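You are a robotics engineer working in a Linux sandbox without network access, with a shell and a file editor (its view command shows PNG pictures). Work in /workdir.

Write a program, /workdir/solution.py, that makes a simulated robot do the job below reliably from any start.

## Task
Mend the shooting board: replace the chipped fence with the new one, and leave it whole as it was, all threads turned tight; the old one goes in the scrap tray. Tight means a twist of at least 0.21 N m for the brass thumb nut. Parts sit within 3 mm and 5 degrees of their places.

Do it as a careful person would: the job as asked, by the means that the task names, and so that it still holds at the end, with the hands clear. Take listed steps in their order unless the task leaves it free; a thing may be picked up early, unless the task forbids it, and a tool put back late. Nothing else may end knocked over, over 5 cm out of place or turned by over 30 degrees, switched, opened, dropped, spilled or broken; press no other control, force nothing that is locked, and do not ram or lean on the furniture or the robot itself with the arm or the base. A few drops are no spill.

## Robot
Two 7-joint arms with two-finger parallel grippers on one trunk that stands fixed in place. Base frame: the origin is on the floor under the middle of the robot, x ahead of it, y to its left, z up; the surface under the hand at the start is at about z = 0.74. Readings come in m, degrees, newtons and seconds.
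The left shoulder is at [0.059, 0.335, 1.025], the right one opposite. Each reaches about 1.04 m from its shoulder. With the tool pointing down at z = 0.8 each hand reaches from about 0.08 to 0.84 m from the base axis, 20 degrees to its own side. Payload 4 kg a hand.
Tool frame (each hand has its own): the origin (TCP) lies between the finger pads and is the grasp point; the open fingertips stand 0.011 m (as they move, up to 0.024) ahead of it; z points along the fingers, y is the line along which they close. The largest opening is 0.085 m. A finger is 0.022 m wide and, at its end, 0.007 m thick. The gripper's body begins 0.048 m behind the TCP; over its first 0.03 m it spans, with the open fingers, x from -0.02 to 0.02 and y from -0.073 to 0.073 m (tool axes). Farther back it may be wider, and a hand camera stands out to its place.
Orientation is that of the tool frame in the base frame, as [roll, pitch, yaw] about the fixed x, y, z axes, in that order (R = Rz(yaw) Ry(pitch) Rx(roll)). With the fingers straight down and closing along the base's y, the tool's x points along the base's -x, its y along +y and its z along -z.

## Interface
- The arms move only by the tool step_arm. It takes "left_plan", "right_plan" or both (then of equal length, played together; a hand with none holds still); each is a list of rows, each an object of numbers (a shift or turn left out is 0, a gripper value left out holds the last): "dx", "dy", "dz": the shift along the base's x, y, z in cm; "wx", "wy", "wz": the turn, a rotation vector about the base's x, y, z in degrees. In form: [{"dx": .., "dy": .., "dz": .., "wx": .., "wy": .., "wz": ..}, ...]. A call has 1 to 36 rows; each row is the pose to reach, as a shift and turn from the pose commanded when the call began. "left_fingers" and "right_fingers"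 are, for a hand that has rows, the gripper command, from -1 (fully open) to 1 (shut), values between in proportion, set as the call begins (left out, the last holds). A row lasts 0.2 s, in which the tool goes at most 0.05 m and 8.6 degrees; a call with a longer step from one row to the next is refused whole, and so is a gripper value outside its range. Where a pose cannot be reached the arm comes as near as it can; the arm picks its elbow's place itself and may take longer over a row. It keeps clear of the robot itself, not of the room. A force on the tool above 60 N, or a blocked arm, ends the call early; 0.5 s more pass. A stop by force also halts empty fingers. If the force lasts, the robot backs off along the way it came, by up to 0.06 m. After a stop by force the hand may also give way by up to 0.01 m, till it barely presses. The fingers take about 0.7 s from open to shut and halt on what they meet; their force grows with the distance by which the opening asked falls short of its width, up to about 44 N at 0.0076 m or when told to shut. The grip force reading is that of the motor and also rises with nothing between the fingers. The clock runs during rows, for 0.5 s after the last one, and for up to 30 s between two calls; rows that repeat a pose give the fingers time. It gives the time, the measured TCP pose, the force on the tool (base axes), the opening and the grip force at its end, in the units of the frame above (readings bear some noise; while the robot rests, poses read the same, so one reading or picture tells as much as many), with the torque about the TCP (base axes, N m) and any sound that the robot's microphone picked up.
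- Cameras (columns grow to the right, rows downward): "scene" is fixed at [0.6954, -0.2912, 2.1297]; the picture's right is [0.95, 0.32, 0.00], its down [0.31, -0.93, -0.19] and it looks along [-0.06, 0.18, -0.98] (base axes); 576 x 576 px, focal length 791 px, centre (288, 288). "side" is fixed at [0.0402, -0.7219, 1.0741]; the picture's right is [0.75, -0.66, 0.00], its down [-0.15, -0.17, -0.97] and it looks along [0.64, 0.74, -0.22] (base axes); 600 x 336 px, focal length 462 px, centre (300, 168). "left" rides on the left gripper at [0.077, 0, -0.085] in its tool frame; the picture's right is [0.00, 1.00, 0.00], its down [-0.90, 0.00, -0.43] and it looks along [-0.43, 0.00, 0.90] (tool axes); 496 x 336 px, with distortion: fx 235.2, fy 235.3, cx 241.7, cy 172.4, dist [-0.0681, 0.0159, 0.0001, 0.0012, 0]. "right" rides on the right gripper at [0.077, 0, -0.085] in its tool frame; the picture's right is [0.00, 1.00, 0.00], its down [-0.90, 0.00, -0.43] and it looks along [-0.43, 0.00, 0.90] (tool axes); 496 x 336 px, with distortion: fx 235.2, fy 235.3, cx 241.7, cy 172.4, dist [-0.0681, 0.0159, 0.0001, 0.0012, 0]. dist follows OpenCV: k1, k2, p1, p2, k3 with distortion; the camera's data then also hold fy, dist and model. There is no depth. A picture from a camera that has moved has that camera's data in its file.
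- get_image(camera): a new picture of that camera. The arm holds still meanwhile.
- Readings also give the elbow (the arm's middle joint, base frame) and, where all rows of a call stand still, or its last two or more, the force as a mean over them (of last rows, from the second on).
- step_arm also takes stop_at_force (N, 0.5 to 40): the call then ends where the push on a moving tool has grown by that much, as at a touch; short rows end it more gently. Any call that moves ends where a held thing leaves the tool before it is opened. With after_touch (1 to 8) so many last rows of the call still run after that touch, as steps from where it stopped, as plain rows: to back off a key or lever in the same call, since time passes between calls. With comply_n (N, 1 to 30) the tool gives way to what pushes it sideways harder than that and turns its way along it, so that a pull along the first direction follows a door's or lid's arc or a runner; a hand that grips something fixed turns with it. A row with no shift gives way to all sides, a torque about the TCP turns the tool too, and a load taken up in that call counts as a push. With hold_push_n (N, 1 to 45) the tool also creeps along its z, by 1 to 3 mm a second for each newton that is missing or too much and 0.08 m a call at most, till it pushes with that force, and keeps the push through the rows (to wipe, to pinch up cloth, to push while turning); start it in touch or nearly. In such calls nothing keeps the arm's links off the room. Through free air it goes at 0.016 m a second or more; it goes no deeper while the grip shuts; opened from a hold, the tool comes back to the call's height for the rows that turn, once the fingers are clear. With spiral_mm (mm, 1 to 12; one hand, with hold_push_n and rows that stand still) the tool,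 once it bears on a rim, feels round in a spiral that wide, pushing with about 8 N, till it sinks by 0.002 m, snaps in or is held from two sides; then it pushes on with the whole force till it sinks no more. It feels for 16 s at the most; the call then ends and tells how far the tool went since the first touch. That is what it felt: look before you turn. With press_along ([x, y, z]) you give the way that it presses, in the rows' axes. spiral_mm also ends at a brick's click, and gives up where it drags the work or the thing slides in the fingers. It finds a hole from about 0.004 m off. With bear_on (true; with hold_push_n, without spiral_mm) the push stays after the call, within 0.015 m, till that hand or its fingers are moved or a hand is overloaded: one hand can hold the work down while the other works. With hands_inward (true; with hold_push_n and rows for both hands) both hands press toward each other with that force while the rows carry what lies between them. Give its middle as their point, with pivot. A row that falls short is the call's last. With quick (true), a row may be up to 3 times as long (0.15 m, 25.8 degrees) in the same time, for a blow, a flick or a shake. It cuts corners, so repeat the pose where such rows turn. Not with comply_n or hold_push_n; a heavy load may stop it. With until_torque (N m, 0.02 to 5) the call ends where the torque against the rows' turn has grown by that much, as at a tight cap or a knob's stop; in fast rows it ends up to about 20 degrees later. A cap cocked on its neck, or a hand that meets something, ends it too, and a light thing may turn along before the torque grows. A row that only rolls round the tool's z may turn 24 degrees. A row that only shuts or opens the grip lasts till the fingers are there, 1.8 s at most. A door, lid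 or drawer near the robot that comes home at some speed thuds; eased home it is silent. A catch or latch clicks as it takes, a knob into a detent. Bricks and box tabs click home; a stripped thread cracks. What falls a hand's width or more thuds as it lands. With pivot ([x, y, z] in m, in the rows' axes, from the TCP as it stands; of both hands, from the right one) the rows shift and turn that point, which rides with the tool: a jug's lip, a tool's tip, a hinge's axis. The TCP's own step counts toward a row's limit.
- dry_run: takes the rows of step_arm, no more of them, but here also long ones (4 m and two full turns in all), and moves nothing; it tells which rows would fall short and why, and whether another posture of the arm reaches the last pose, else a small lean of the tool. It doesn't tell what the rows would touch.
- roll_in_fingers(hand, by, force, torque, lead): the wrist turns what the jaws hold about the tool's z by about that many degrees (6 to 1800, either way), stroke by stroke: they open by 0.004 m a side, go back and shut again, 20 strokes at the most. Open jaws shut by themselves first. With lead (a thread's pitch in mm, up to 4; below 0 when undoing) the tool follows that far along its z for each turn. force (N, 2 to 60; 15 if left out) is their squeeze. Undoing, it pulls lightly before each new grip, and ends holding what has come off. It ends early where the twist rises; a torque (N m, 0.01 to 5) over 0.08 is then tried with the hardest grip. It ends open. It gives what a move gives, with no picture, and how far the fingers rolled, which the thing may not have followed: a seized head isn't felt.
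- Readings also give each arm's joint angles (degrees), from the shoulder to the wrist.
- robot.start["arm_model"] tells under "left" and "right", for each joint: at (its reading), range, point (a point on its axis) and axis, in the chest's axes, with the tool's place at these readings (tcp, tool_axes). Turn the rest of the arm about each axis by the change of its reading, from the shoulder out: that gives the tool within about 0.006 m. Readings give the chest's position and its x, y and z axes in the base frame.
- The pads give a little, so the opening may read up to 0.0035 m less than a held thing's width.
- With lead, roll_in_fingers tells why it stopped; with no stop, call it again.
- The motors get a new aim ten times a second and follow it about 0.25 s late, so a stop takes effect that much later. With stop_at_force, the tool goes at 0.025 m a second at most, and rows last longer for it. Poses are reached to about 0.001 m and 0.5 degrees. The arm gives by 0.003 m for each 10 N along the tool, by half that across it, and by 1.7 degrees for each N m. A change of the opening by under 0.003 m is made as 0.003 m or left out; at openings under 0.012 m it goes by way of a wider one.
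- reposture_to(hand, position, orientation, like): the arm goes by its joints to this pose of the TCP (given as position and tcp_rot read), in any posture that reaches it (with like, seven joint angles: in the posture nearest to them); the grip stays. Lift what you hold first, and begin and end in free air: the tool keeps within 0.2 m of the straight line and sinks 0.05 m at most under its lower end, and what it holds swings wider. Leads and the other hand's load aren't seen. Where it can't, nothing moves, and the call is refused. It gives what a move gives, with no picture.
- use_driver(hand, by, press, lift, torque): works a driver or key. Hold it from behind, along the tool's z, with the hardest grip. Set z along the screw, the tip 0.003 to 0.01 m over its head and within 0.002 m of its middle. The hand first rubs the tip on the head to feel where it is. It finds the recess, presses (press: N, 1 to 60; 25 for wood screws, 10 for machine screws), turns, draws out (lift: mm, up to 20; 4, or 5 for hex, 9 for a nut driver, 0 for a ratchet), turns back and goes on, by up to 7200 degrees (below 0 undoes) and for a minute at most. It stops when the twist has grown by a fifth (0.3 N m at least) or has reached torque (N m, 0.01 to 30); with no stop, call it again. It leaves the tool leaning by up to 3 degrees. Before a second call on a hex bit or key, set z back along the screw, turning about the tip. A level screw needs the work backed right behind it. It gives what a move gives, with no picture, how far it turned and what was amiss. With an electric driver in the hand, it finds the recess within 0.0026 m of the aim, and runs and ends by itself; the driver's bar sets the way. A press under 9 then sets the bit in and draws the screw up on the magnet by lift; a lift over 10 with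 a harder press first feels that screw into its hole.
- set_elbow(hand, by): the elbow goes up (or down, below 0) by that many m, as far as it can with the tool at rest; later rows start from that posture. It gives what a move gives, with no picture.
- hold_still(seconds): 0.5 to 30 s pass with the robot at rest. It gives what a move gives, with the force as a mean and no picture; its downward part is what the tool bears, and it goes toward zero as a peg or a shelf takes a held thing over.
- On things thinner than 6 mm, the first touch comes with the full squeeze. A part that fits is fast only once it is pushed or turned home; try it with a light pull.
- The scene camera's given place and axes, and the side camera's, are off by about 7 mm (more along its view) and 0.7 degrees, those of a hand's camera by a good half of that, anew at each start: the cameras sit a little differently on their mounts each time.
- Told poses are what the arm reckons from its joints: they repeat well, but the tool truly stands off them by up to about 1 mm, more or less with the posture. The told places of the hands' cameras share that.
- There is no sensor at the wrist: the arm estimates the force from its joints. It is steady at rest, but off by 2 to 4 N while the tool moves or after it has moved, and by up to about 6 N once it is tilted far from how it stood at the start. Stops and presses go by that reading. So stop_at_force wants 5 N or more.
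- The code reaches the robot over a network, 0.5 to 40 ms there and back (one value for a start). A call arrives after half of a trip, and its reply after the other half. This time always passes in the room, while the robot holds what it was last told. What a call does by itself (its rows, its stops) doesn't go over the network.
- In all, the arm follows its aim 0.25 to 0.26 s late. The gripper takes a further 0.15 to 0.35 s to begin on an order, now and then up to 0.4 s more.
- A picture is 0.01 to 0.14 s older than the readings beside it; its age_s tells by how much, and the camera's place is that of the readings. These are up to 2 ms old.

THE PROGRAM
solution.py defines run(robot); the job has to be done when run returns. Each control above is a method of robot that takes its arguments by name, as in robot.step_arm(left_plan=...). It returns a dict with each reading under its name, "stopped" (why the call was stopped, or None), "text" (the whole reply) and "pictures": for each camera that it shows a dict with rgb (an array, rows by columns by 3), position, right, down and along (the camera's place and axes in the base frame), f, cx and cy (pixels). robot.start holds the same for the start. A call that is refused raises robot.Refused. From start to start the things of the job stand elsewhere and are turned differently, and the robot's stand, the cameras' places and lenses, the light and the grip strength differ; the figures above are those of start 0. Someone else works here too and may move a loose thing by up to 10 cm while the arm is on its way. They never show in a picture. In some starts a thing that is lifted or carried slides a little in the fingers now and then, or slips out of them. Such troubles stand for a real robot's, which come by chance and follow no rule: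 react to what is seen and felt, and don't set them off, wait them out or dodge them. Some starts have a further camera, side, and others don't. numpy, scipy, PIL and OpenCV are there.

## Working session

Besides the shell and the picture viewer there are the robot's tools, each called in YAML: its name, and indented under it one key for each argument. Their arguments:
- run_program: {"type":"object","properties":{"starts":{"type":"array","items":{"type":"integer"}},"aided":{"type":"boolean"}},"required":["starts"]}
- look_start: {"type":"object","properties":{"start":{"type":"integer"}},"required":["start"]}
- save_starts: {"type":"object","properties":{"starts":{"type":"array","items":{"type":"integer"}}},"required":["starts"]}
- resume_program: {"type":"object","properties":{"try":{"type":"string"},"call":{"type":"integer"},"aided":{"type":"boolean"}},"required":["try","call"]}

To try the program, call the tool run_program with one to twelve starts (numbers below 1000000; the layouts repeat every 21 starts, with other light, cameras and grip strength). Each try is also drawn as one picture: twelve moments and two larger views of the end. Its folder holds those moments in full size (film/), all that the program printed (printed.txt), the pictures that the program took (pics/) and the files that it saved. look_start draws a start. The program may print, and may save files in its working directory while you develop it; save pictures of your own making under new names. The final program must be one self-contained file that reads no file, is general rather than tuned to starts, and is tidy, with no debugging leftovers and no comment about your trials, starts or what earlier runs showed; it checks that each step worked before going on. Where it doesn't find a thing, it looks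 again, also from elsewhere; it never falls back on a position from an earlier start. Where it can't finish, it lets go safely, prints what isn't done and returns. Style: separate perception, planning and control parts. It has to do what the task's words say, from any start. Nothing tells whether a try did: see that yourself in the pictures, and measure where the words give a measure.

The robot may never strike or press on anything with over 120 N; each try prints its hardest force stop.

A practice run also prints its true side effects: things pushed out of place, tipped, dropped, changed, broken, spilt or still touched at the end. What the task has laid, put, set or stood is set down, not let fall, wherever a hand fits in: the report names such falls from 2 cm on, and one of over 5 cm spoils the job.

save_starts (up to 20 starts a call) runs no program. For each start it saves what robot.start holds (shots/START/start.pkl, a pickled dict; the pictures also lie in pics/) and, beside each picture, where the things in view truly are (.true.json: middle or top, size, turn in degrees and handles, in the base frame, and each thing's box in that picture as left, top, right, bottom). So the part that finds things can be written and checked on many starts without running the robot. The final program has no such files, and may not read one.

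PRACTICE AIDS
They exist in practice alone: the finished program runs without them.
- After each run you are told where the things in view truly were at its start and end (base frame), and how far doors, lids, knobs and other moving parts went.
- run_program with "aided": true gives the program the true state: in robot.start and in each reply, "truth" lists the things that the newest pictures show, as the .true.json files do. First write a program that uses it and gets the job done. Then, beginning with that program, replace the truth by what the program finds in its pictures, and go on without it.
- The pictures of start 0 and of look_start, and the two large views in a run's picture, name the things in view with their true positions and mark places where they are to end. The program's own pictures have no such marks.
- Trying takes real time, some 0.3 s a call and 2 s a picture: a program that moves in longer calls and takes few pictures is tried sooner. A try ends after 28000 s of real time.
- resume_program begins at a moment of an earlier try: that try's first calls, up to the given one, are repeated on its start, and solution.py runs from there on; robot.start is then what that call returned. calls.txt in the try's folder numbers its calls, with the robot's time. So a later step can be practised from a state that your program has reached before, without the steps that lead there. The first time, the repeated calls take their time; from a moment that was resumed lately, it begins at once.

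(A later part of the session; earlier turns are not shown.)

```bash
cd /workdir && cat src/p5_job.py
```

```text
# ======================================================================================================
# The job
# ======================================================================================================

THREAD_TURN = 2160.0    # from a tight nut to one that lies loose on its stud's tip
THREAD = THREAD_TURN / 360 * PITCH
TIGHT_TWIST = 0.30      # N m, as read; well above the 0.21 asked for
PARKING_X = 0.38        # an idle hand waits this far ahead, in line with its shoulder
PARKING_JOINTS = (0.0, 17.0, 0.0, 93.0, 0.0, 85.0, 0.0)
ATTEMPTS = 10


class Thing:
    """A thing and where it is believed to be: on the table, or carried by the board or by a hand."""

    def __init__(self, kind, seat=None):
        self.kind, self.seat = kind, seat
        self.carrier, self.local, self.lost, self.fitted = None, None, True, False

    @property
    def frame(self):
        """The pose; None until the thing or what carries it has been seen."""
        if self.carrier is None:
            return self.local
        return None if self.carrier.frame is None else self.carrier.frame @ self.local

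    def put_at(self, frame, carrier=None):
        self.carrier, self.lost, self.fitted = carrier, False, False
        self.local = frame if carrier is None else inverse(carrier.frame) @ frame

    def lose(self):
        self.put_at(self.frame)
        self.lost = True


class Bench:
    """The things of the job, and the looking that keeps track of them."""

    LOOKOUTS = ((0.52, -0.05), (0.50, -0.33), (0.33, -0.10), (0.52, 0.12), (0.33, -0.38), (0.60, -0.20), (0.33, 0.15))

    def __init__(self, robot):
        self.robot = robot
        x, y = STUD_LINE
        bar_z = BOARD_TOP + OLD_FENCE.height
        self.board, self.tray = Thing(BOARD), Thing(TRAY)
        self.old, self.new = Thing(OLD_FENCE, pose((x, y, BOARD_TOP))), Thing(NEW_FENCE, pose((x, y, BOARD_TOP)))
        self.bar = Thing(BAR, pose((x, y, bar_z)))
        self.nuts = [Thing(NUT, pose((x + side * STUD_SPAN / 2, y, bar_z + BAR.height))) for side in (-1, 1)]
        self.things = [self.board, self.tray, self.old, self.new, self.bar, *self.nuts]
        for part in (self.old, self.bar, *self.nuts):
            self.seat(part)

    def seat(self, part, height=0.0):
        part.carrier, part.local, part.lost, part.fitted = self.board, raised(part.seat, height), False, True

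    def lay(self, thing, frame):
        """Note that a thing lies at this pose; on the board, it goes along with that."""
        if thing.seat is None:
            thing.put_at(level(*frame[:2, 3], TABLE_Z, yaw_of(frame)))
        else:
            x, y, _ = transform(inverse(self.board.frame), place_of(frame))
            thing.put_at(frame, self.board if abs(x) < BOARD.length / 2 and abs(y) < BOARD.width / 2 else None)

    def others(self, thing):
        """Everything else whose place is known, as (kind, pose) pairs."""
        return [(other.kind, other.frame) for other in self.things if other is not thing and not other.lost
                and not (other.carrier is self.board and self.board.lost)]

    def terrain(self, without=None, extra=()):
        """What a hand must pass over; a lost thing counts where it was last."""
        return Terrain([*extra] + [(thing.kind, thing.frame) for thing in self.things
                                   if thing is not without and thing.frame is not None])

    def is_in_tray(self, part):
        corners = transform(inverse(self.tray.frame) @ part.frame, part.kind.shape.corners)
        return not part.lost and (np.abs(corners) < (TRAY.length / 2, TRAY.width / 2, 0.05)).all() \
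            and abs(wrap(tilt_of(part.frame), 90)) < 4

    def is_in_the_way(self, part):
        """Whether a part lies where the fence, or the fingers that hold it, must go."""
        x, y, _ = transform(inverse(self.board.frame @ self.new.seat) @ part.frame, part.kind.shape.points).T
        return ((np.abs(x) < NEW_FENCE.length / 2 + 0.01) & (np.abs(y) < 0.036)).any()

    def loose_nut_beside(self, part):
        ground = Terrain([(part.kind, part.frame)])
        return next((nut for nut in self.nuts if nut is not part and not nut.lost and not nut.fitted
                     and ground.heights([place_of(nut.frame)], 0.05)[0] > TABLE_Z), None)

    def see_board(self, view):
        """Bring the board's pose up to date; tells whether it is where it was."""
        self.lay(self.board, self.board.frame)
        fit = fit_pose(view, BOARD, self.board.frame, (0.004, 0.004, 0.001, 0.25, 0.25, 2), self.others(self.board))
        if fit.good:
            self.board.put_at(fit.frame)
        return fit.good

    def is_seen_at(self, view, thing, frame, slack):
        """Whether a thing, whose ends may be hidden, is at this pose."""
        fit = fit_pose(view, thing.kind, frame, (0.001, slack, 0.002, 0.5, 1, 1), self.others(thing),
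                       reaches=(7, 5, 3, 2, 2))
        return fit.lengthwise_support > 0.65 and fit.colour > 0.5 and is_near(fit.frame, frame, slack, 4)

    def see_back_in_seat(self, view, thing):
        """Note if a block has slid down the studs into its seat; tells whether it has."""
        if thing not in (self.old, self.bar, self.new) or self.board.lost or thing is self.new and self.old.fitted:
            return False
        seated = self.is_seen_at(view, thing, self.board.frame @ thing.seat, 0.003)
        if seated:
            self.seat(thing)
        return seated

    def see_lying(self, view, thing):
        """Bring the pose of a loose thing up to date; tells whether it is in the picture."""
        if self.see_back_in_seat(view, thing):
            return True
        kind, others = thing.kind, self.others(thing)
        fit = settled(view, kind, fit_pose(view, kind, thing.frame, (0.004, 0.004, 0.003, 0.5, 0.5, 2), others), others)
        if fit.support < 0.85 or fit.colour < 0.7:
            fit = best_fit([fit, discover(view, kind, others, [thing.frame])])
        if fit.good:
            self.lay(thing, fit.frame)
        return fit.good

    def see_load(self, view, hand):
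        """Measure how the held thing lies in the fingers, where it may have slid or tipped; tells whether it could."""
        part = hand.load
        spread, reaches = (0.002, 0.002, 0.003, 0.4, 0.5, 1), (6, 4, 3, 2, 2)
        fit = fit_pose(view, part.kind, part.frame, spread, reaches=reaches)
        if fit.support < 0.85:
            slid = best_fit(fit_pose(view, part.kind, raised(part.frame, rise), spread, reaches=reaches)
                            for rise in (0.004, -0.004, -0.008, -0.012))
            fit = slid if slid.support > fit.support + 0.05 else fit
        if fit.support < 0.7:
            guesses = [part.frame @ pose((x, 0, z)) @ spin("y", pitch)
                       for x in (0, -0.008, 0.008) for z in (0, -0.008) for pitch in (0, -10, 10, -25, 25)]
            tipped = best_fit(fit_pose(view, part.kind, guess, (0.006, 0.002, 0.004, 0.5, 6, 1)) for guess in guesses)
            fit = tipped if tipped.support > fit.support + 0.15 else fit
        if fit.good:
            part.put_at(fit.frame, hand)
        return fit.good

    def search(self, hand, thing, not_at=()):
        """Look for a thing from above the table, from one place after another."""
        thing.lost = True
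        for view in self._overviews(hand, thing):
            if self.see_back_in_seat(view, thing):
                return
            fit = discover(view, thing.kind, self.others(thing))
            if fit.support > 0.68 and fit.colour > 0.65 and fit.spill < 0.5 \
                    and all(np.linalg.norm(fit.frame[:2, 3] - frame[:2, 3]) > 0.03 for frame in not_at):
                self.lay(thing, fit.frame)
                return
        raise Trouble(f"the {thing.kind.name} is nowhere to be seen")

    def _overviews(self, hand, thing):
        tools = [tool_pose((x, y, TABLE_Z + 0.33), 0, 25) for x, y in self.LOOKOUTS]
        if thing.local is not None:
            x, y = thing.frame[:2, 3]
            tools.sort(key=lambda tool: np.hypot(tool[0, 3] + 0.08 - x, tool[1, 3] - y))
            if thing.seat is not None:
                tools.insert(0, hand.arm.viewpoint(NUT, level(x, y, TABLE_Z + 0.04), 0.16))
        for tool in tools:
            if tool is not None and hand.arm.reaches(tool):
                with contextlib.suppress(FellShort):
                    hand.travel(tool, hand.FULL_OPENING)
                yield hand.look()
        yield View(self.robot.get_image(camera="scene")["pictures"]["scene"])


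class Handler:
    """What one hand does with the things on the bench."""

    def __init__(self, robot, name, bench):
        self.bench, self.hand = bench, Hand(robot, name, bench.terrain)
        self.arm, self.side = self.hand.arm, np.sign(self.hand.arm.shoulder[1])
        self.snags, self.bad_spots = [], []

    # ---- Looking ------------------------------------------------------------------------------------

    def park(self):
        """Send the empty hand out of the way, with the arm in a posture that leaves every joint room."""
        hand, goal = self.hand, tool_pose((PARKING_X, self.arm.shoulder[1], TABLE_Z + 0.28), 0, -15)
        with contextlib.suppress(FellShort):
            hand.travel(goal, Hand.FULL_OPENING)
        if not is_near(hand.frame, goal, 0.01) or np.abs(hand.joints - PARKING_JOINTS).max() > 35:
            with contextlib.suppress(FellShort, hand.robot.Refused):
                hand.unwind(goal, PARKING_JOINTS)

    def calibrate(self):
        """Find how the hand's camera sits by looking at the board from three sides."""
        hand, bench, board, views = self.hand, self.bench, self.bench.board, []
        if board.lost:
            bench.search(hand, board)
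        hand.mount = np.eye(4)
        for swing in (-100, 0, 100):
            eye = board.frame @ pose((-0.02, self.side * 0.04, 0))
            tool = level(*eye[:2, 3], TABLE_Z, self.arm.azimuth(eye) + swing) @ tool_pose((-0.075, 0, 0.135), 0)
            while not self.arm.reaches(tool):
                tool = displaced(tool, 0.01 * (self.arm.shoulder - place_of(tool)) * (1, 1, 0))
            hand.travel(tool)
            views.append(hand.look())
        for offset in (0.007, 0.003):
            guesses = [displaced(board.frame, (x * offset, y * offset, 0)) for x in (-1, 0, 1) for y in (-1, 0, 1)]
            fits = [best_fit(fit_pose(view, BOARD, guess, (0.008, 0.008, 0.005, 0.8, 0.8, 3), bench.others(board))
                             for guess in guesses) for view in views]
            mount, frame, misfit = calibrate_mount(views, fits)
            board.put_at(frame)
            for view in views:
                view.camera = view.told @ mount
        if misfit > 2.5 or sum(fit.good for fit in fits) < 2:
            board.lose()
            raise Trouble("the views of the board do not agree")
        hand.mount, hand.calibrated = mount, True

    def find(self, thing):
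        """Bring the open hand close over a thing, looking until it is seen where it was expected."""
        hand, bench, not_at = self.hand, self.bench, []
        for _ in range(6):
            if bench.board.lost:
                bench.search(hand, bench.board)
            searched = thing.lost
            if searched:
                bench.search(hand, thing, not_at)
            expected = thing.frame
            viewpoint = self.arm.viewpoint(thing.kind, expected, max(0.055, thing.kind.width))
            if viewpoint is None:
                thing.lose()
                raise Trouble(f"the {thing.kind.name} is out of reach")
            opening = min(thing.kind.width + 0.026, Hand.FULL_OPENING)
            hand.travel(viewpoint, opening)
            if hand.wrist_is_over():
                self.park()
                hand.travel(viewpoint, opening)
            view = hand.look()
            if thing.fitted:
                bench.board.lost = not bench.see_board(view)
                if not bench.board.lost:
                    return
            elif not bench.see_lying(view, thing):
                not_at += [expected] * searched
                thing.lose()
            elif np.linalg.norm(transform(thing.frame, thing.kind.middle)
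                                - transform(expected, thing.kind.middle)) < 0.012:
                return
        raise Trouble(f"the {thing.kind.name} does not stay in one place")

    # ---- Taking and putting down --------------------------------------------------------------------

    def grasps(self, part):
        """The ways to take a part, handiest first, less those that the hand has failed to get into."""
        return sorted((grasp for grasp in grasps(self.arm, part.kind, part.frame, self.bench.terrain(part))
                       if not any(is_near(grasp.tool, snag, 0.012, 15) for snag in self.snags)),
                      key=lambda grasp: grasp.awkwardness)

    def reach_down(self, tool, opening):
        """Come down on a tool pose from above, feeling for anything in the way."""
        hand = self.hand
        self.snags.append(tool)
        hand.travel(tool, opening)
        if not hand.move(tool, step=0.005, stop_at_force=10) and hand.frame[2, 3] > tool[2, 3] + 0.002:
            hand.move(raised(hand.aim, 0.03))
            raise Trouble("the fingers met something on their way down")
        self.snags.pop()

    def take(self, part, grasp):
        hand = self.hand
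        self.reach_down(grasp.tool, grasp.opening)
        if not hand.grip(grasp.width, grasp.span):
            hand.set_fingers(grasp.opening)
            hand.back_off(0.03)
            raise Trouble(f"the fingers did not close on the {part.kind.name}")
        askew = hand.opening > grasp.width + 0.003
        local = inverse(hand.frame) @ (part.frame if askew else grasp.tool @ inverse(grasp.grip))
        local[1, 3] -= transform(local, part.kind.middle)[1]
        if part.kind is NUT and is_near(part.frame, self.bench.board.frame @ part.seat, 0.012) and not hand.comes_up():
            hand.release()
            hand.back_off(0.03)
            self.bench.seat(part, THREAD)
            raise Trouble("the nut is on its thread")
        part.put_at(hand.frame @ local, hand)
        hand.load, self.snags = part, []
        self.lift()
        if askew:
            raise Trouble(f"the {part.kind.name} is held by its corners")

    def lift(self):
        """Raise the load straight up until it is seen to be clear of everything near it."""
        hand, part = self.hand, self.hand.load
        start = raised(hand.relaxed(), max(0.0, hand.lag()))
        hand.follow([start])
        for extra in (0, 0.01, 0.01):
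            if not hand.move(hand.above(raised(hand.aim, extra)), step=0.005, stop_at_force=12):
                hand.move(start, step=0.005, stop_at_force=15)
                hand.release()
                hand.back_off(0.03)
                raise Trouble(f"the {part.kind.name} sticks")
            if self.bench.see_load(hand.look(), hand) and hand.above(hand.aim)[2, 3] < hand.aim[2, 3] + 0.005:
< truncated lines 300-380 >
...rame), goal, 0.003, 2):
                break
        return view

    def set_down(self, frame):
        """Lower the load from over this pose until it touches, let go and come away."""
        hand, part, goal = self.hand, self.hand.load, self.tool_for(frame)
        if not hand.touch_down(raised(goal, -0.008)) or hand.frame[2, 3] > goal[2, 3] + 0.009:
            self.bad_spots.append((part.kind, frame))
            hand.move(raised(hand.aim, 0.02), step=0.01)
            raise Trouble(f"the {part.kind.name} did not come to rest where it should")
        placed = goal @ part.local
        hand.move(raised(hand.aim, hand.lag() - 0.0005))
        hand.release()
        self.bench.lay(part, placed)
        hand.back_off(0.055)
        if not self.bench.see_lying(hand.look(), part):
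            part.lose()

    def put(self, frame):
        """Bring the load to this pose and leave it there. A place that the hand does not get to is not tried again."""
        try:
            self.carry_over(frame)
        except FellShort:
            self.bad_spots.append((self.hand.load.kind, frame))
            raise
        self.set_down(frame)

    def lay_aside(self, wish):
        """Set the load down on the free spot nearest to a point."""
        hand, part = self.hand, self.hand.load
        _, tool = self.placement(part, [(inverse(part.local), hand.width)],
                                 itertools.islice(self.spots_for(part, wish), 150))
        if tool is None:
            raise Trouble(f"there is no room for the {part.kind.name}")
        self.put(tool @ part.local)

    def empty(self):
        """Lay aside what is still held; if that keeps failing, lower it until it touches and let go there."""
        hand = self.hand
        for _ in range(3):
            if hand.load is None:
                return
            with contextlib.suppress(Trouble):
                self.lift()
                self.lay_aside(place_of(hand.frame))
        part = hand.load
        if part is not None:
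            hand.touch_down(raised(hand.aim, TABLE_Z - part.kind.lowest_z(part.frame)))
            hand.release()
            part.lose()
            hand.back_off(0.055)

    # ---- Onto the studs -----------------------------------------------------------------------------

    def line_up(self, seat, height):
        """Hold the load over its seat with its underside at this height above the board's underside."""
        hand, bench, station = self.hand, self.bench, raised(seat, height - seat[2, 3])
        for _ in range(8):
            view = hand.look()
            if not bench.see_load(view, hand):
                raise Trouble(f"the {hand.load.kind.name} cannot be made out in the fingers")
            if not bench.see_board(view):
                self.lift()
                raise Trouble("the board has moved")
            error = difference(self.tool_for(bench.board.frame @ station), hand.frame)
            if np.linalg.norm(error[:2]) > 0.01:
                return False
            if np.linalg.norm(error[:2]) < 0.0004 and abs(error[2]) < 0.002 and np.abs(error[3:]).max() < 0.5:
                break
            hand.move(displaced(hand.aim, error), step=0.005, stop_at_force=8)
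        return True

    def slide_on(self, seat):
        """Bring the load down over the stud or studs until it rests on its seat."""
        hand, part, board = self.hand, self.hand.load, self.bench.board

        def height():
            return (inverse(board.frame) @ part.frame)[2, 3]

        for radius in (0.0012, 0.0018, 0.0018, 0.0025, 0.003):
            hand.travel(self.tool_for(board.frame @ seat))
            if not self.line_up(seat, STUD_TOP + 0.003):
                continue
            for _ in range(6):
                hand.ease_down(height() - seat[2, 3] + 0.004)
                if height() < seat[2, 3] + 0.002:
                    return
                if hand.feel_round(radius if height() > STUD_TOP - 0.002 else 0.0009):
                    continue
                if height() > STUD_TOP - 0.002:
                    break
                hand.move(raised(hand.aim, hand.lag() + 0.002))
                if not self.line_up(seat, height()):
                    break
            self.lift()
        raise Trouble(f"the {part.kind.name} does not go over the studs")

    def check_seated(self, parts):
        """Make sure in a picture that these parts sit in their places."""
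        bench, view = self.bench, self.hand.look()
        if not bench.see_board(view):
            bench.board.lost = True
            raise Trouble("the board has moved")
        for part in parts:
            if not bench.is_seen_at(view, part, part.frame, 0.003):
                raise Trouble(f"the {part.kind.name} does not sit in its place")

    # ---- Threads ------------------------------------------------------------------------------------

    def strokes_for(self, nut):
        strokes = self.arm.strokes_for(self.bench.board.frame @ nut.seat)
        if strokes is None:
            raise Trouble("the stud is out of reach")
        return strokes

    def reach_round(self, nut):
        """Put the open fingers round a nut on its stud."""
        self.find(nut)
        _, grip, _ = self.strokes_for(nut)
        self.reach_down(level(*place_of(nut.frame), self.arm.azimuth(nut.frame)) @ grip, NUT.width + 0.014)

    def swing_to(self, nut, grip, twist):
        """With the open fingers round a nut, turn the hand to this twist and close on it again."""
        hand, frame = self.hand, level(*place_of(nut.frame), self.arm.azimuth(nut.frame))
        now = wrap(heading_of(hand.aim) - yaw_of(frame))
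        start = frame @ spin("z", now) @ grip
        path = [] if is_near(start, hand.aim, 0.01, 4) else straight_path(hand.aim, start, 0.005, 5)
        path += screw_path(start, frame[:2, 3], twist - now, turn_step=20)
        if not hand.follow(path, quick=True) or not hand.grip(NUT.width):
            hand.release()
            hand.back_off(0.03)
            raise Trouble("the fingers did not close on the nut")

    def turn(self, nut, angle, **options):
        """Turn the gripped nut, following its thread up or down. Returns the angle turned."""
        hand, board = self.hand, self.bench.board
        height, start, centre = nut.local[2, 3] - nut.seat[2, 3], hand.frame, nut.frame[:2, 3]

        def height_after(turned):
            return np.clip(height + turned / 360 * PITCH, 0, THREAD)

        if not hand.follow(screw_path(hand.relaxed(), centre, angle, height_after(angle) - height), **options):
            angle = angle / 2 + wrap(heading_of(hand.aim) - heading_of(start) - angle / 2)
        elif abs(angle) > 25:    # the stud makes the hand turn about its true place
            board.local = displaced(board.local, np.append(0.6 * (pivot_of(start, hand.frame, angle) - centre), 0))
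        self.bench.seat(nut, height_after(angle))
        return angle

    def turn_by_feel(self, nut, angle):
        """Turn the gripped nut in short pieces, in which the hand finds the stud's axis without dragging the board."""
        pieces = int(np.ceil(abs(angle) / 35))
        for _ in range(pieces):
            self.turn(nut, angle / pieces)

    def unscrew(self, nut):
        """Undo a nut stroke by stroke and lift it off."""
        hand = self.hand
        self.reach_round(nut)
        _, grip, swing = self.strokes_for(nut)
        for stroke in range(int(1.5 * THREAD_TURN / (2 * swing))):
            turn = self.turn if stroke else self.turn_by_feel
            self.swing_to(nut, grip, -swing)
            at_tip = nut.local[2, 3] - nut.seat[2, 3] > (THREAD_TURN - swing) / 360 * PITCH
            turn(nut, swing if at_tip else 2 * swing)
            if at_tip:
                loose = inverse(hand.frame) @ level(*place_of(nut.frame), heading_of(hand.frame))
                if hand.comes_up():
                    nut.put_at(hand.frame @ loose, hand)
                    hand.load = nut
                    self.lift()
                    return
                turn(nut, swing)
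            hand.release()
        raise Trouble("the nut does not come off")

    def start_thread(self, nut):
        """Put the held nut on its stud's tip and turn it until a pull shows that the thread has caught."""
        hand, swing = self.hand, min(self.strokes_for(nut)[2], 70)
        for _ in range(4):
            self.slide_on(raised(nut.seat, THREAD))
            hand.move(raised(hand.aim, hand.lag() - 0.001))
            for angle in (-swing / 2, -swing / 2):
                hand.follow(screw_path(hand.relaxed(), nut.frame[:2, 3], angle, angle / 360 * PITCH))
            if not hand.comes_up():
                hand.release()
                self.bench.seat(nut, THREAD - swing / 360 * PITCH)
                return
            self.lift()
        raise Trouble("the thread does not catch")

    def tighten(self, nut):
        """Run a nut down stroke by stroke until the twist it holds is measured, twice over, to be tight."""
        hand, (_, grip, swing) = self.hand, self.strokes_for(nut)
        for stroke in range(int(1.5 * THREAD_TURN / (2 * swing)) + 4):
            turn = self.turn if stroke else self.turn_by_feel
            self.swing_to(nut, grip, swing)
            room = 2 * swing
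            if (nut.local[2, 3] - nut.seat[2, 3]) / PITCH * 360 - 180 > room:
                turn(nut, -room)
                hand.release()
                continue
            twists = []
            room += self.turn(nut, 16 - room, until_torque=0.35)
            while room >= 4 and len(twists) < 10 and (len(twists) < 3 or np.mean(twists[-3:]) < TIGHT_TWIST + 0.05):
                room += self.turn(nut, -4)
                twists.append(hand.torque[2])
            hand.release()
            tight = np.array(twists) - hand.torque[2] > TIGHT_TWIST
            if tight.sum() >= 2 and tight[-1]:
                self.bench.seat(nut)
                return
        raise Trouble("the nut does not get tight")


class Job:
    """The steps of the repair. Each can be begun afresh after a Trouble."""

    def __init__(self, robot):
        self.robot, self.bench = robot, Bench(robot)
        self.right, self.left = Handler(robot, "right", self.bench), Handler(robot, "left", self.bench)

    def steps(self):
        bench = self.bench
        near, far = bench.nuts
        return [("find the board, the scrap tray and the new fence", self.survey),
                ("take off the near nut", lambda: self.take_off(near, (-0.01, 0.0))),
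                ("take off the far nut", lambda: self.take_off(far, (0.06, 0.0))),
                ("take off the clamping bar", lambda: self.take_off(bench.bar, (0.03, -0.136))),
                ("take off the chipped fence", lambda: self.take_off(bench.old, (0.03, 0.07))),
                ("lay the chipped fence in the scrap tray", self.scrap),
                ("fit the new fence", lambda: self.fit_block(bench.new)),
                ("fit the clamping bar", lambda: self.fit_block(bench.bar)),
                ("screw on and tighten the far nut", lambda: self.fit_nut(far)),
                ("screw on and tighten the near nut", lambda: self.fit_nut(near)),
                ("check the mended board", self.inspect)]

    def survey(self):
        self.left.park()
        self.right.park()
        if not self.right.hand.calibrated:
            self.right.calibrate()
        for thing in (self.bench.tray, self.bench.new):
            if thing.lost:
                self.bench.search(self.right.hand, thing)

    def take_off(self, part, aside):
        """Take a part off the studs and lay it on the deck, near a point given in the board's frame."""
        right, bench = self.right, self.bench
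        if part.lost:
            right.find(part)
        if part.kind is NUT and part.fitted:
            right.unscrew(part)
        elif bench.is_in_the_way(part) or part is bench.old and part.frame[1, 3] < bench.board.frame[1, 3] - 0.07:
            right.pick(part, bench.board.frame @ pose((*aside, BOARD_TOP + 0.02)))
        else:
            return
        right.lay_aside(transform(bench.board.frame, (*aside, 0)))

    def scrap(self):
        left, bench = self.left, self.bench
        self.right.park()
        if not left.hand.calibrated:
            left.calibrate()
        left.find(bench.tray)
        left.find(bench.old)
        if bench.is_in_tray(bench.old):
            return
        floor = raised(bench.tray.frame, TRAY_FLOOR)
        left.pick(bench.old, floor)
        for place in (bench.old.frame, floor):    # held askew, it cannot fall into the gap beside the tray
            left.hand.travel(left.arm.within_reach(left.tool_for(level(*place_of(place), yaw_of(floor) - 45))))
        if not bench.is_seen_at(left.carry_over(floor), bench.tray, bench.tray.frame, 0.008):
            raise Trouble("the scrap tray has been moved")
        left.set_down(floor)
        if not bench.is_in_tray(bench.old):
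            raise Trouble("the chipped fence is not in the tray")

    def fit_block(self, part):
        right, bench = self.right, self.bench
        self.left.park()
        right.pick(part, bench.board.frame @ part.seat)
        right.slide_on(part.seat)
        right.hand.release()
        bench.seat(part)
        right.hand.back_off(0.06)
        right.check_seated([part])

    def fit_nut(self, nut):
        right = self.right
        if nut.fitted:
            right.reach_round(nut)
        else:
            lean = right.strokes_for(nut)[0]
            right.pick(nut, self.bench.board.frame @ nut.seat, lambda grasp: lean <= grasp.lean <= 25)
            right.start_thread(nut)
        right.tighten(nut)
        right.hand.back_off(0.04)

    def inspect(self):
        right, bench = self.right, self.bench
        right.find(bench.bar)
        right.hand.travel(right.arm.viewpoint(BAR, bench.bar.frame, 0.09), Hand.FULL_OPENING)
        right.check_seated([bench.bar, *bench.nuts])

    def recover(self):
        """Lay down what is still held and bring both arms back to rest."""
        for handler in (self.left, self.right):
            handler.empty()
            handler.park()

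    def attempt(self, step):
        """Do a step, beginning afresh with empty hands after a trouble; tells whether it got done."""
        for failures in range(ATTEMPTS):
            try:
                if failures:
                    self.recover()
                step()
                return True
            except (Trouble, self.robot.Refused) as trouble:
                print(f"Trouble: {trouble}.")
        return False

    def run(self):
        steps = self.steps()
        while steps and self.attempt(steps[0][1]):
            steps.pop(0)
        self.attempt(self.recover)
        print("Not done: " + "; ".join(name for name, _ in steps) + "." if steps else "The board is mended.")


def run(robot):
    Job(robot).run()
```

```bash
cd /workdir && sed -n 150,200p runs/038_start126/log.txt | cut -c1-220; cat runs/038_start126/printed.txt | head -30
```

```text
 135 328s r turn<unscrew<take_off n20 p[721.6,-90.0,847.4] h101 e[0.4,0.1,2.1,0.2,-0.2,0.1] F[-1.3,0.0,3.1] Tz-0.21 o30.1/35 q[27,73,67,35,-77,95,104]  
 136 329s r set_fingers<release<unscrew n1 p[721.3,-90.1,846.5] h101 e[0.1,-0.0,1.2,0.2,-0.2,0.1] F[-1.0,-1.1,2.4] Tz-0.18 o40.8/0 q[27,73,67,35,-77,95,104]  
 137 333s r swing_to<unscrew<take_off n8 p[718.5,-80.9,846.6] h-59 e[-0.1,0.7,1.3,-0.4,0.1,0.1] F[-1.4,0.0,-1.5] Tz-0.05 o40.8/0 q[43,78,90,34,-69,93,-66]  
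 138 334s r set_fingers<grip<swing_to n1 p[717.7,-80.1,845.6] h-59 e[-0.9,1.5,0.3,-0.4,0.2,0.1] F[-3.1,0.3,-1.4] Tz-0.08 o29.6/35 q[43,79,91,34,-71,94,-65]  
 139 337s r turn<unscrew<take_off n10 p[714.9,-87.7,845.8] h21 e[-0.3,-0.4,0.2,-0.4,-0.1,0.1] F[-4.3,-3.7,-0.9] Tz-0.14 o29.6/35 q[48,72,82,64,-79,78,36]  
 140 338s r move<comes_up<unscrew n4 p[714.9,-87.6,845.9] h21 e[0.0,0.1,-3.9,-0.4,-0.0,0.0] F[-0.7,-3.2,-9.6] Tz-0.09 o29.6/34 q[48,72,82,64,-79,78,36]  
 141 339s r move<comes_up<unscrew n2 p[715.9,-86.9,845.6] h20 e[1.0,0.8,0.0,-0.4,-0.1,-0.1] F[-1.4,-3.4,-0.5] Tz-0.12 o29.6/35 q[48,72,82,64,-79,78,36]  
 142 342s r turn<unscrew<take_off n10 p[721.7,-88.8,850.7] h101 e[0.3,1.7,5.1,0.5,-0.3,0.2] F[-4.5,-0.3,4.1] Tz-0.31 o29.6/35 q[28,73,70,35,-79,96,104]  
 143 344s r set_fingers<release<unscrew n1 p[722.1,-90.0,850.5] h101 e[0.7,0.5,4.9,0.6,-0.3,0.2] F[-2.1,-0.8,-1.1] Tz-0.28 o40.8/0 q[28,73,70,35,-79,96,104]  
 144 348s r swing_to<unscrew<take_off n8 p[717.9,-81.3,845.8] h-59 e[-0.3,-0.1,0.2,-0.4,0.0,0.0] F[-0.9,-0.8,0.1] Tz-0.17 o40.8/0 q[43,79,91,35,-71,93,-65]  
 145 350s r set_fingers<grip<swing_to n1 p[721.6,-75.9,853.5] h-59 e[3.4,5.3,7.9,0.4,-1.2,0.5] F[6.0,3.7,6.8] Tz0.13 o14.4/35 q[44,78,91,35,-71,92,-65]  
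 146 352s r set_fingers<release<swing_to n1 p[725.1,-73.8,857.6] h-58 e[0.0,0.0,0.0,0.0,0.0,0.0] F[-2.8,-1.5,-0.3] Tz0.02 o40.0/0 q[44,78,91,36,-71,91,-64]  
 147 353s r move<back_off<swing_to n3 p[713.7,-74.9,874.9] h-59 e[0.0,0.0,0.0,0.0,0.0,0.0] F[-1.8,-0.4,-0.2] Tz-0.22 o40.0/0 q[43,76,91,32,-69,96,-66]  
!!!! Trouble('the fingers did not close on the nut')
 148 354s l travel<park<recover n2 p[384.2,335.3,1035.5] h-0 e[0.1,0.1,0.0,-0.2,0.2,-0.2] F[-1.0,0.2,1.4] Tz-0.02 o85.1/0 q[-18,16,-22,92,4,87,-4]  
 149 358s r travel<park<recover n13 p[382.9,-334.0,1035.5] h-0 e[-1.2,0.4,0.0,0.1,-0.0,-0.0] F[-0.4,0.3,-0.4] Tz-0.17 o85.1/0 q[51,30,81,95,-21,93,33]  
 150 358s r move<unwind<park n2 p[383.4,-334.1,1035.5] h-0 e[-0.1,0.1,0.0,0.0,-0.1,-0.0] F[-0.9,-0.1,-0.3] Tz-0.19 o85.1/0 q[51,30,81,95,-21,93,33]  
 151 REPOSTURE time: 362.8 left_position: [0.3842, 0.3353, 1.0354] left_tcp_rot: [179.8, 15.2, -0.3] left_force: [-1.0, -0.4, 0.7] left_ft_torque: [0.15, -0.1, 0.03] [-0.6, 14.5, 0.2, 93.7, 0.3, 86.8, 0.5]
==== take off the far nut at call 151 t=363 real=414
 152 366s r travel<find<reach_round n12 p[711.1,-88.3,899.7] h21 e[0.1,-0.0,0.6,0.1,0.0,0.1] F[-2.4,-1.6,1.3] Tz-0.13 o55.2/0 q[18,54,-5,46,4,70,-1]  
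 153 PIC right new[644,-346,752]/-10/0 bar[671,-84,803]/-90/0 nut[632,-14,780]/44/0 nut[735,-78,824]/-59/90 chi[671,-84,784]/-90/0 board[641,-15,781]/-90/0 tray[645,247,756]/-90/0
       fit see_board shooting board s0.94 c0.98/0.00 m[639.5,-13.8,756.1] y0.3 t0 d[-0.9,1.0,0.1,0.1,0.1,0.3]
 154 367s r travel<reach_down<reach_round n2 p[715.8,-85.1,874.1] h21 e[-0.2,-0.1,-0.6,0.0,0.2,0.4] F[-2.5,-0.5,-0.1] Tz-0.2 o43.2/0 q[17,51,-5,60,5,53,-2]  
 155 369s r move<reach_down<reach_round n7 p[716.3,-84.9,845.8] h21 e[0.3,0.1,0.1,0.1,0.1,0.4] F[-0.9,-1.7,0.7] Tz-0.13 o43.2/0 q[17,53,-5,61,5,50,-2]  
 156 372s r swing_to<unscrew<take_off n4 p[718.2,-80.4,845.9] h-59 e[0.4,-0.5,0.2,-0.2,-0.0,0.1] F[-3.0,-1.1,1.3] Tz-0.06 o43.5/0 q[40,70,56,34,-37,83,-71]  
 157 374s r set_fingers<grip<swing_to n1 p[718.3,-80.4,846.1] h-59 e[0.5,-0.5,0.4,-0.2,-0.0,0.1] F[-2.7,-1.5,0.6] Tz0.0 o0.0/28 q[40,70,56,34,-37,83,-71]  
 158 375s r set_fingers<release<swing_to n1 p[718.0,-79.3,846.2] h-59 e[0.2,0.6,0.5,-0.2,-0.0,0.1] F[-2.6,-1.2,0.7] Tz-0.08 o40.0/0 q[40,70,56,34,-37,83,-71] thud 
 159 376s r move<back_off<swing_to n3 p[714.2,-73.2,874.9] h-59 e[0.4,0.1,0.2,-0.2,-0.0,0.1] F[-2.7,-1.4,0.2] Tz-0.05 o40.0/0 q[40,69,56,31,-37,87,-73] thud, thud, thud, thud 
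!!!! Trouble('the fingers did not close on the nut')
 160 377s l travel<park<recover n2 p[384.2,335.3,1035.4] h-0 e[0.1,0.1,-0.1,-0.2,0.2,-0.2] F[-0.4,0.8,0.6] Tz0.05 o85.1/0 q[-18,16,-22,92,4,87,-4]  
 161 380s r travel<park<recover n13 p[383.7,-334.4,1036.1] h0 e[-0.4,0.0,0.6,0.2,-0.2,0.0] F[-0.2,-0.7,-0.3] Tz-0.33 o85.1/0 q[35,17,49,95,-9,88,15]  
 162 381s r move<unwind<park n2 p[384.0,-334.2,1035.0] h0 e[0.1,0.2,-0.5,0.0,-0.1,0.0] F[-0.9,-0.7,0.0] Tz-0.22 o85.1/0 q[35,17,49,95,-9,88,15]  
 163 REPOSTURE time: 384.1 left_position: [0.3843, 0.3353, 1.0354] left_tcp_rot: [179.8, 15.2, -0.3] left_force: [-1.1, -1.4, -0.5] left_ft_torque: [0.28, -0.12, -0. [-0.7, 14.6, 0.3, 93.5, 0.1, 87.1, 1.1]
==== take off the far nut at call 163 t=384 real=432
 164 387s r travel<find<reach_round n12 p[711.2,-86.2,898.7] h21 e[0.6,0.8,-0.5,0.0,-0.3,-0.1] F[-2.0,-1.5,0.8] Tz-0.22 o55.2/0 q[18,54,-5,47,4,70,-2]  
 165 PIC right new[644,-346,752]/-10/0 bar[671,-84,803]/-90/0 nut[632,-14,780]/44/0 nut[-579,584,14]/-72/90 chi[671,-84,784]/-90/0 board[641,-15,781]/-90/0 tray[645,247,756]/-90/0
       fit see_board shooting board s0.96 c0.99/0.00 m[639.5,-14.3,756.1] y0.3 t0 d[0.1,-0.5,0.1,0.1,0.1,0.0]
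 166 388s r travel<reach_down<reach_round n2 p[715.7,-85.4,875.4] h21 e[-0.4,0.0,0.7,0.1,-0.1,-0.2] F[0.5,-1.3,0.2] Tz-0.16 o43.2/0 q[18,51,-5,60,5,53,-2]  
 167 390s r move<reach_down<reach_round n7 p[716.0,-85.7,845.3] h21 e[-0.1,-0.3,-0.3,0.1,-0.1,-0.2] F[-1.6,-2.0,2.3] Tz-0.09 o43.2/0 q[18,53,-5,62,5,49,-2]  
 168 392s r swing_to<unscrew<take_off n4 p[717.9,-79.7,845.4] h-59 e[0.0,0.7,-0.2,0.0,0.1,-0.1] F[-2.0,-1.9,-1.1] Tz-0.05 o43.2/0 q[40,71,57,34,-38,84,-72]  
 169 394s r set_fingers<grip<swing_to n1 p[718.1,-81.1,845.0] h-59 e[0.2,-0.7,-0.6,-0.0,0.2,-0.1] F[-1.0,-1.4,-0.4] Tz-0.12 o0.0/28 q[40,71,57,34,-38,84,-71]  
 170 395s r set_fingers<release<swing_to n1 p[718.1,-81.1,845.0] h-59 e[0.2,-0.7,-0.6,-0.0,0.2,-0.1] F[-1.4,-1.2,-0.8] Tz-0.13 o40.0/0 q[40,71,57,34,-38,84,-71]  
 171 396s r move<back_off<swing_to n3 p[713.7,-74.6,874.0] h-59 e[-0.2,-0.9,-0.6,-0.0,0.2,-0.1] F[-2.0,0.7,-0.7] Tz-0.16 o40.0/0 q[39,69,57,31,-37,87,-73]  
!!!! Trouble('the fingers did not close on the nut')
 172 397s l travel<park<recover n2 p[384.2,335.1,1035.2] h0 e[0.1,-0.1,-0.3,-0.1,-0.1,0.1] F[-1.5,0.1,0.4] Tz0.13 o85.1/0 q[-18,16,-22,93,4,87,-5]  
 173 400s r travel<park<recover n13 p[383.7,-334.2,1034.9] h0 e[-0.4,0.2,-0.6,0.3,-0.1,0.1] F[-0.3,-2.7,1.4] Tz-0.19 o85.1/0 q[35,17,48,95,-9,88,15]  
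 174 401s r move<unwind<park n2 p[384.2,-334.1,1034.8] h0 e[0.3,0.2,-0.7,0.0,-0.0,0.1] F[-0.2,-3.1,1.3] Tz-0.2 o85.1/0 q[35,17,48,95,-9,88,15]  
 175 REPOSTURE time: 404.1 left_position: [0.3843, 0.3352, 1.0353] left_tcp_rot: [179.9, 14.9, 0.1] left_force: [0.0, 1.1, -0.4] left_ft_torque: [-0.14, -0.07, 0.14] [-0.2, 14.7, 1.0, 93.4, -0.1, 87.2, 1.3]
==== take off the far nut at call 175 t=404 real=446
 176 407s r travel<find<reach_round n12 p[711.3,-87.1,899.2] h21 e[0.5,0.4,0.0,-0.2,-0.1,-0.0] F[-2.0,-1.6,-1.1] Tz-0.11 o55.2/0 q[18,54,-4,46,4,70,-1]  
 177 PIC right new[644,-346,752]/-10/0 bar[671,-84,803]/-90/0 nut[632,-14,780]/44/0 nut[-579,584,14]/-72/90 chi[671,-84,784]/-90/0 board[641,-15,781]/-90/0 tray[645,247,756]/-90/0
Trouble: the fingers did not close on the nut.
Trouble: the fingers did not close on the nut.
Trouble: the fingers did not close on the nut.
Trouble: the fingers did not close on the nut.
Trouble: the fingers did not close on the nut.
Trouble: the fingers did not close on the nut.
Trouble: the fingers did not close on the nut.
Trouble: the fingers did not close on the nut.
Trouble: the fingers did not close on the nut.
Trouble: the fingers did not close on the nut.
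Not done: take off the far nut; take off the clamping bar; take off the chipped fence; lay the chipped fence in the scrap tray; fit the new fence; fit the clamping bar; screw on and tighten the far nut; screw on and tighten the near nut; check the mended board.
sim 545.3 calls 259 real 543
```

```bash
cd /workdir && sed -n 298,382p src/p5_job.py
```

```text
                raise Trouble(f"the {part.kind.name} sticks")
            if self.bench.see_load(hand.look(), hand) and hand.above(hand.aim)[2, 3] < hand.aim[2, 3] + 0.005:
                return

    def pick(self, part, goal, suits=lambda grasp: True):
        """Take a part in a suitable grasp with which it can be put at goal, first setting it right if need be."""
        for _ in range(6):
            self.find(part)
            terrain = self.bench.terrain(part)
            for grasp in self.grasps(part) if tilt_of(part.frame) < 12 else ():
                if abs(grasp.grip[0, 3]) < 0.035 and suits(grasp) \
                        and tool_to_place(self.arm, part.kind, goal, grasp.grip, grasp.width, terrain) is not None:
                    self.take(part, grasp)
                    return
            before_board = transform(self.bench.board.frame, (-0.24, self.side * 0.1, 0))
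            self.set_right(part, place_of(part.frame) if part.kind is NUT else before_board)
        raise Trouble(f"the {part.kind.name} cannot be taken")

    def spots_for(self, part, wish):
        bench = self.bench
        reserved = [(NEW_FENCE, bench.board.frame @ bench.new.seat)] + self.bad_spots
        other_hand = (PARKING_X, -self.arm.shoulder[1])
        return (spot for spot in free_spots(part.kind, bench.terrain(part, reserved), bench.board.frame, wish)
                if np.linalg.norm(spot[:2, 3] - other_hand) > 0.27)

    def placement(self, part, grips, spots):
        """The best way to set a part on a spot with one of these (grip, width) pairs: its index and the tool pose."""
        terrain = self.bench.terrain(part)
        for attitude, spot in itertools.product(better_attitudes(part.kind, part.frame), spots):
            frame = part.kind.resting(*place_of(spot), spin("z", yaw_of(spot)) @ attitude)
            for index, (grip, width) in enumerate(grips):
                tool = tool_to_place(self.arm, part.kind, frame, grip, width, terrain)
                if tool is not None:
                    return index, tool
        return None, None

    def set_right(self, part, wish):
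        """Bring a part that lies badly one step nearer to lying the right way up, in the open near a point."""
        terrain, options, spots = self.bench.terrain(part), self.grasps(part), self.spots_for(part, wish)
        if part.kind is NUT:
            spots = turning_spots(self.arm, terrain, spots)
        index, tool = self.placement(part, [(grasp.grip, grasp.width) for grasp in options],
                                     itertools.islice(spots, 4))
        if tool is not None:
            self.take(part, options[index])
            self.put(tool @ inverse(options[index].grip))
            return
        self.snags, plan = [], drag_for(self.arm, part.kind, part.frame, terrain)
        neighbour = self.bench.loose_nut_beside(part)
        if plan is not None:
            self.drag(part, *plan)
        elif neighbour is not None and part.kind is not NUT:
            self.find(neighbour)
            self.set_right(neighbour, transform(self.bench.board.frame, (0.03, 0.1, 0)))
        else:
            raise Trouble(f"there is no getting at the {part.kind.name}")

    def drag(self, part, tool, shift):
        """Draw a part along with the shut fingertips on its top."""
        hand = self.hand
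        hand.set_fingers(0.0)
        hand.travel(tool)
        hand.touch_down(raised(tool, -0.015))
        hand.move(raised(hand.aim, hand.lag() - 0.002))
        hand.move(displaced(hand.aim, shift), step=0.004)
        hand.move(raised(hand.aim, 0.03))
        self.bench.lay(part, displaced(part.frame, shift))

    def tool_for(self, frame):
        """The tool pose that puts the load at this pose, or at one that looks the same."""
        hand = self.hand
        kind, grip, terrain = hand.load.kind, inverse(hand.load.local), self.bench.terrain(hand.load)
        tools = (tool_to_place(self.arm, kind, frame, grip, hand.width, terrain, gap) for gap in (0.002, 0.008))
        return next((tool for tool in tools if tool is not None), self.arm.handiest(kind, frame, grip) @ grip)

    def carry_over(self, frame):
        """Bring the load over this pose, allowing for how it has slid in the fingers. Returns the last view."""
        hand = self.hand
        for _ in range(3):
            goal = self.tool_for(frame)
            hand.travel(goal)
            view = hand.look()
            if self.bench.see_load(view, hand) and is_near(self.tool_for(frame), goal, 0.003, 2):
                break
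        return view
```

```bash
cd /workdir && cat src/p4_control.py; diff old/src_035/p5_job.py src/p5_job.py; diff old/src_035/p4_control.py src/p4_control.py
```

```text
# ======================================================================================================
# Control
# ======================================================================================================

class Trouble(Exception):
    """A step did not work; a fresh attempt may."""


class FellShort(Trouble):
    """A hand did not get to the end of its way."""


class Hand:
    """One arm with its gripper and camera. frame is the measured tool pose, aim the commanded one.

    surroundings(thing) gives the terrain without that thing.
    """

    ROW_KEYS = ("dx", "dy", "dz", "wx", "wy", "wz")
    FULL_OPENING = 0.085
    BERTH = 0.016

    def __init__(self, robot, name, surroundings):
        self.robot, self.name, self.surroundings = robot, name, surroundings
        self.arm = Arm(robot.start, name)
        self._read(robot.start)
        self.aim = self.frame
        self.mount, self.calibrated, self.table_tone = np.eye(4), False, None
        self.load, self.width = None, 0.0

    def _read(self, reply):
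        def reading(key):
            return reply[f"{self.name}_{key}"]

        self.frame = pose(reading("position"), Rotation.from_euler("xyz", reading("tcp_rot"), degrees=True))
        self.opening, self.joints = reading("opening"), np.array(reading("joint angles"))
        self.force, self.torque = np.array(reading("force")), np.array(reading("ft_torque"))

    def look(self):
        picture = self.robot.get_image(camera=self.name)["pictures"][self.name]
        view = View(picture, self.mount, self.frame, self.opening, self.table_tone)
        self.table_tone = view.table_tone
        return view

    def holds(self):
        return self.opening > self.width - 0.004

    def presses(self):
        return np.linalg.norm(self.force) > 8

    def wrist_is_over(self):
        """Whether the wrist has swung into its mirror posture, in which the last joint has little room."""
        return self.joints[5] < 0

    def lag(self):
        """How far the tool stays above where it was sent."""
        return self.frame[2, 3] - self.aim[2, 3]

    def relaxed(self):
        """The commanded pose, moved sideways to where the tool is."""
        return displaced(self.aim, difference(self.frame, self.aim)[:3] * (1, 1, 0))

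    def follow(self, path, opening=None, **options):
        """Run along a path of tool poses. Returns False if the move ended early or fell short."""
        if opening is not None:
            options[f"{self.name}_fingers"] = float(np.clip(1 - 2 * opening / self.FULL_OPENING, -1, 1))
        finished = True
        while path and finished:
            part, path = path[:36], path[36:]
            rows = [dict(zip(self.ROW_KEYS, map(float, difference(frame, self.aim) * np.repeat([100, 1], 3))))
                    for frame in part]
            reply = self.robot.step_arm(**{f"{self.name}_plan": rows}, **options)
            self._read(reply)
            finished = not reply["stopped"] and is_near(self.frame, part[-1], 0.008, 5)
            held_back = not reply["stopped"] and self.presses()
            self.aim = part[-1] if finished or held_back else self._stop_on([self.aim] + part)
        if self.load is not None and not self.holds():
            dropped, self.load = self.load, None
            dropped.lose()
            raise Trouble(f"the {dropped.kind.name} left the fingers")
        return finished

    def _stop_on(self, path):
        """After a stop the commanded pose lies on the path, as far along as the tool got."""
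        def distance(frame):
            return np.linalg.norm(difference(frame, self.frame) * np.repeat([1, 0.001], 3))

        end = min(range(len(path)), key=lambda index: distance(path[index]))
        nearby = [displaced(path[end], difference(neighbour, path[end]) * share)
                  for neighbour in path[max(end - 1, 0):end + 2] for share in np.linspace(0, 1, 21)]
        nearest = min(nearby, key=distance)
        return nearest if distance(nearest) < 0.003 else self.frame

    def move(self, goal, step=0.04, **options):
        return self.follow(straight_path(self.aim, goal, step) + [goal], **options)

    def set_fingers(self, opening):
        self.follow([self.aim], opening)

    def back_off(self, distance):
        self.move(self.aim @ pose((0, 0, -distance)), step=0.015)

    def _clearing(self, opening=None):
        """A function that tells how far a tool pose must rise for the hand and its load to pass over things.

        A long load gets more room, since an end of it may dip.
        """
        terrain, load = self.surroundings(self.load), self.load
        bodies = [(hand_points(self.opening, opening or self.opening), self.BERTH)]
        if load is not None:
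            bodies.append((transform(load.local, load.kind.shape.points), self.BERTH + 0.1 * load.kind.length))
        return lambda tool: max(terrain.rise_for(transform(tool, points), self.BERTH) + room for points, room in bodies)

    def above(self, tool, opening=None):
        """The tool pose, raised if need be so that the hand and its load are clear of everything."""
        return raised(tool, max(0.0, self._clearing(opening)(tool)))

    def travel(self, goal, opening=None):
        """Go as near above goal as is clear, over everything between, turning the way the last joint allows.

        A load is carried low, so that it cannot fall far; the empty hand goes high on all but short ways.
        In the free air at the end, aim is set right by the measured pose.
        """
        by_joint = self.arm.azimuth(self.aim) + self.arm.roll_sign * self.joints[6]
        heading = by_joint + wrap(heading_of(self.aim) - by_joint)
        swing = self.arm.azimuth(goal) + self.arm.twist(goal) - heading
        rise_for, goal, loaded = self._clearing(opening), self.above(goal, opening), self.load is not None
        line = straight_path(self.aim, goal, 0.02 if loaded else 0.04, swing=swing)
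        stations = [self.aim, *map(self.arm.within_reach, line[:-1]), goal]
        needs = np.array([tool[2, 3] + rise_for(tool) for tool in stations])
        if not loaded and np.linalg.norm(difference(goal, self.aim)[:2]) > 0.05:
            needs = np.maximum(needs, CLEAR_Z + fingertip(0))
        path = arched_path(stations, needs, sag=loaded)
        if not self.follow(path + straight_path(path[-1], goal, 0.02), opening) or self.presses():
            if self.presses():
                self.move(displaced(self.frame, 0.025 * self.force / np.linalg.norm(self.force)), step=0.01)
            raise FellShort(f"the {self.name} hand did not get to where it was sent")
        self.aim = displaced(goal, difference(self.frame, goal) * (0.5 if is_near(self.frame, goal, 0.003, 2) else 1))

    def unwind(self, goal, joints):
        """Rise well clear of the table and go to goal by the joints, into the posture nearest to these angles."""
        self.move(raised(self.aim, goal[2, 3] - self.aim[2, 3]))
        if self.frame[2, 3] < CLEAR_Z + 0.08:
            raise FellShort(f"the {self.name} hand cannot rise")
        orientation = Rotation.from_matrix(goal[:3, :3]).as_euler("xyz", degrees=True)
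        self._read(self.robot.reposture_to(hand=self.name, position=place_of(goal).tolist(),
                                           orientation=orientation.tolist(), like=list(joints)))
        self.aim = self.frame

    def grip(self, width, span=0.0):
        """Close the fingers; tells whether something this wide, or as wide as span at most, is between them."""
        self.width = width
        self.set_fingers(0.0)
        return self.holds() and self.opening < max(width, span) + 0.003

    def release(self):
        """Open the fingers a little; what they held then lies where it is."""
        if self.load is not None:
            self.load.put_at(self.load.frame)
            self.load = None
        self.set_fingers(max(self.width, self.opening) + 0.011)

    def ease_down(self, depth):
        """Go down in small steps so that nothing is pressed hard. Returns False if the way is blocked."""
        floor = self.aim[2, 3] - depth
        while self.aim[2, 3] > floor + 1e-6:
            self.follow([raised(self.aim, -min(0.0015, self.aim[2, 3] - floor))])
            if self.lag() > 0.0017:
                return False
        return True

    def touch_down(self, floor):
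        """Go down, to the pose floor at most, until the hand is borne up; tells whether it is.

        The force reading alone can stop the hand in mid-air, so the touch is proved by small steps.
        """
        self.move(floor, step=0.003, stop_at_force=6)
        return not self.ease_down(self.aim[2, 3] - floor[2, 3] + 0.003)

    def feel_round(self, radius):
        """Move in a spiral while pressing lightly, until the load sinks; tells whether it did."""
        height, path = self.frame[2, 3], spiral_path(raised(self.aim, self.lag() - 0.0027), radius)
        for index in range(0, len(path), 5):
            self.follow(path[index:index + 5])
            if self.frame[2, 3] < height - 0.001:
                self.follow([self.relaxed()])
                return True
        return False

    def comes_up(self):
        """Pull gently; tells whether the load follows. If it does not, the pull is taken off again."""
        start, height = self.relaxed(), self.frame[2, 3]
        self.move(raised(start, 0.004 + self.lag()), step=0.002)
        if self.frame[2, 3] - height > 0.002:
            return True
        self.move(start)
        return False
524c524
<         elif abs(angle) > 80:    # the stud makes the hand turn about its true place
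---
>         elif abs(angle) > 25:    # the stud makes the hand turn about its true place
528a529,534
>     def turn_by_feel(self, nut, angle):
>         """Turn the gripped nut in short pieces, in which the hand finds the stud's axis without dragging the board."""
>         pieces = int(np.ceil(abs(angle) / 35))
>         for _ in range(pieces):
>             self.turn(nut, angle / pieces)
> 
534c540,541
<         for _ in range(int(1.5 * THREAD_TURN / (2 * swing))):
---
>         for stroke in range(int(1.5 * THREAD_TURN / (2 * swing))):
>             turn = self.turn if stroke else self.turn_by_feel
537c544
<             self.turn(nut, swing if at_tip else 2 * swing)
---
>             turn(nut, swing if at_tip else 2 * swing)
545c552
<                 self.turn(nut, swing)
---
>                 turn(nut, swing)
555c562,563
<             hand.follow(screw_path(hand.aim, nut.frame[:2, 3], -swing, -swing / 360 * PITCH))
---
>             for angle in (-swing / 2, -swing / 2):
>                 hand.follow(screw_path(hand.relaxed(), nut.frame[:2, 3], angle, angle / 360 * PITCH))
566c574,575
<         for _ in range(int(1.5 * THREAD_TURN / (2 * swing)) + 4):
---
>         for stroke in range(int(1.5 * THREAD_TURN / (2 * swing)) + 4):
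>             turn = self.turn if stroke else self.turn_by_feel
570c579
<                 self.turn(nut, -room)
---
>                 turn(nut, -room)
194c194
<         start, height = self.aim, self.frame[2, 3]
---
>         start, height = self.relaxed(), self.frame[2, 3]
```

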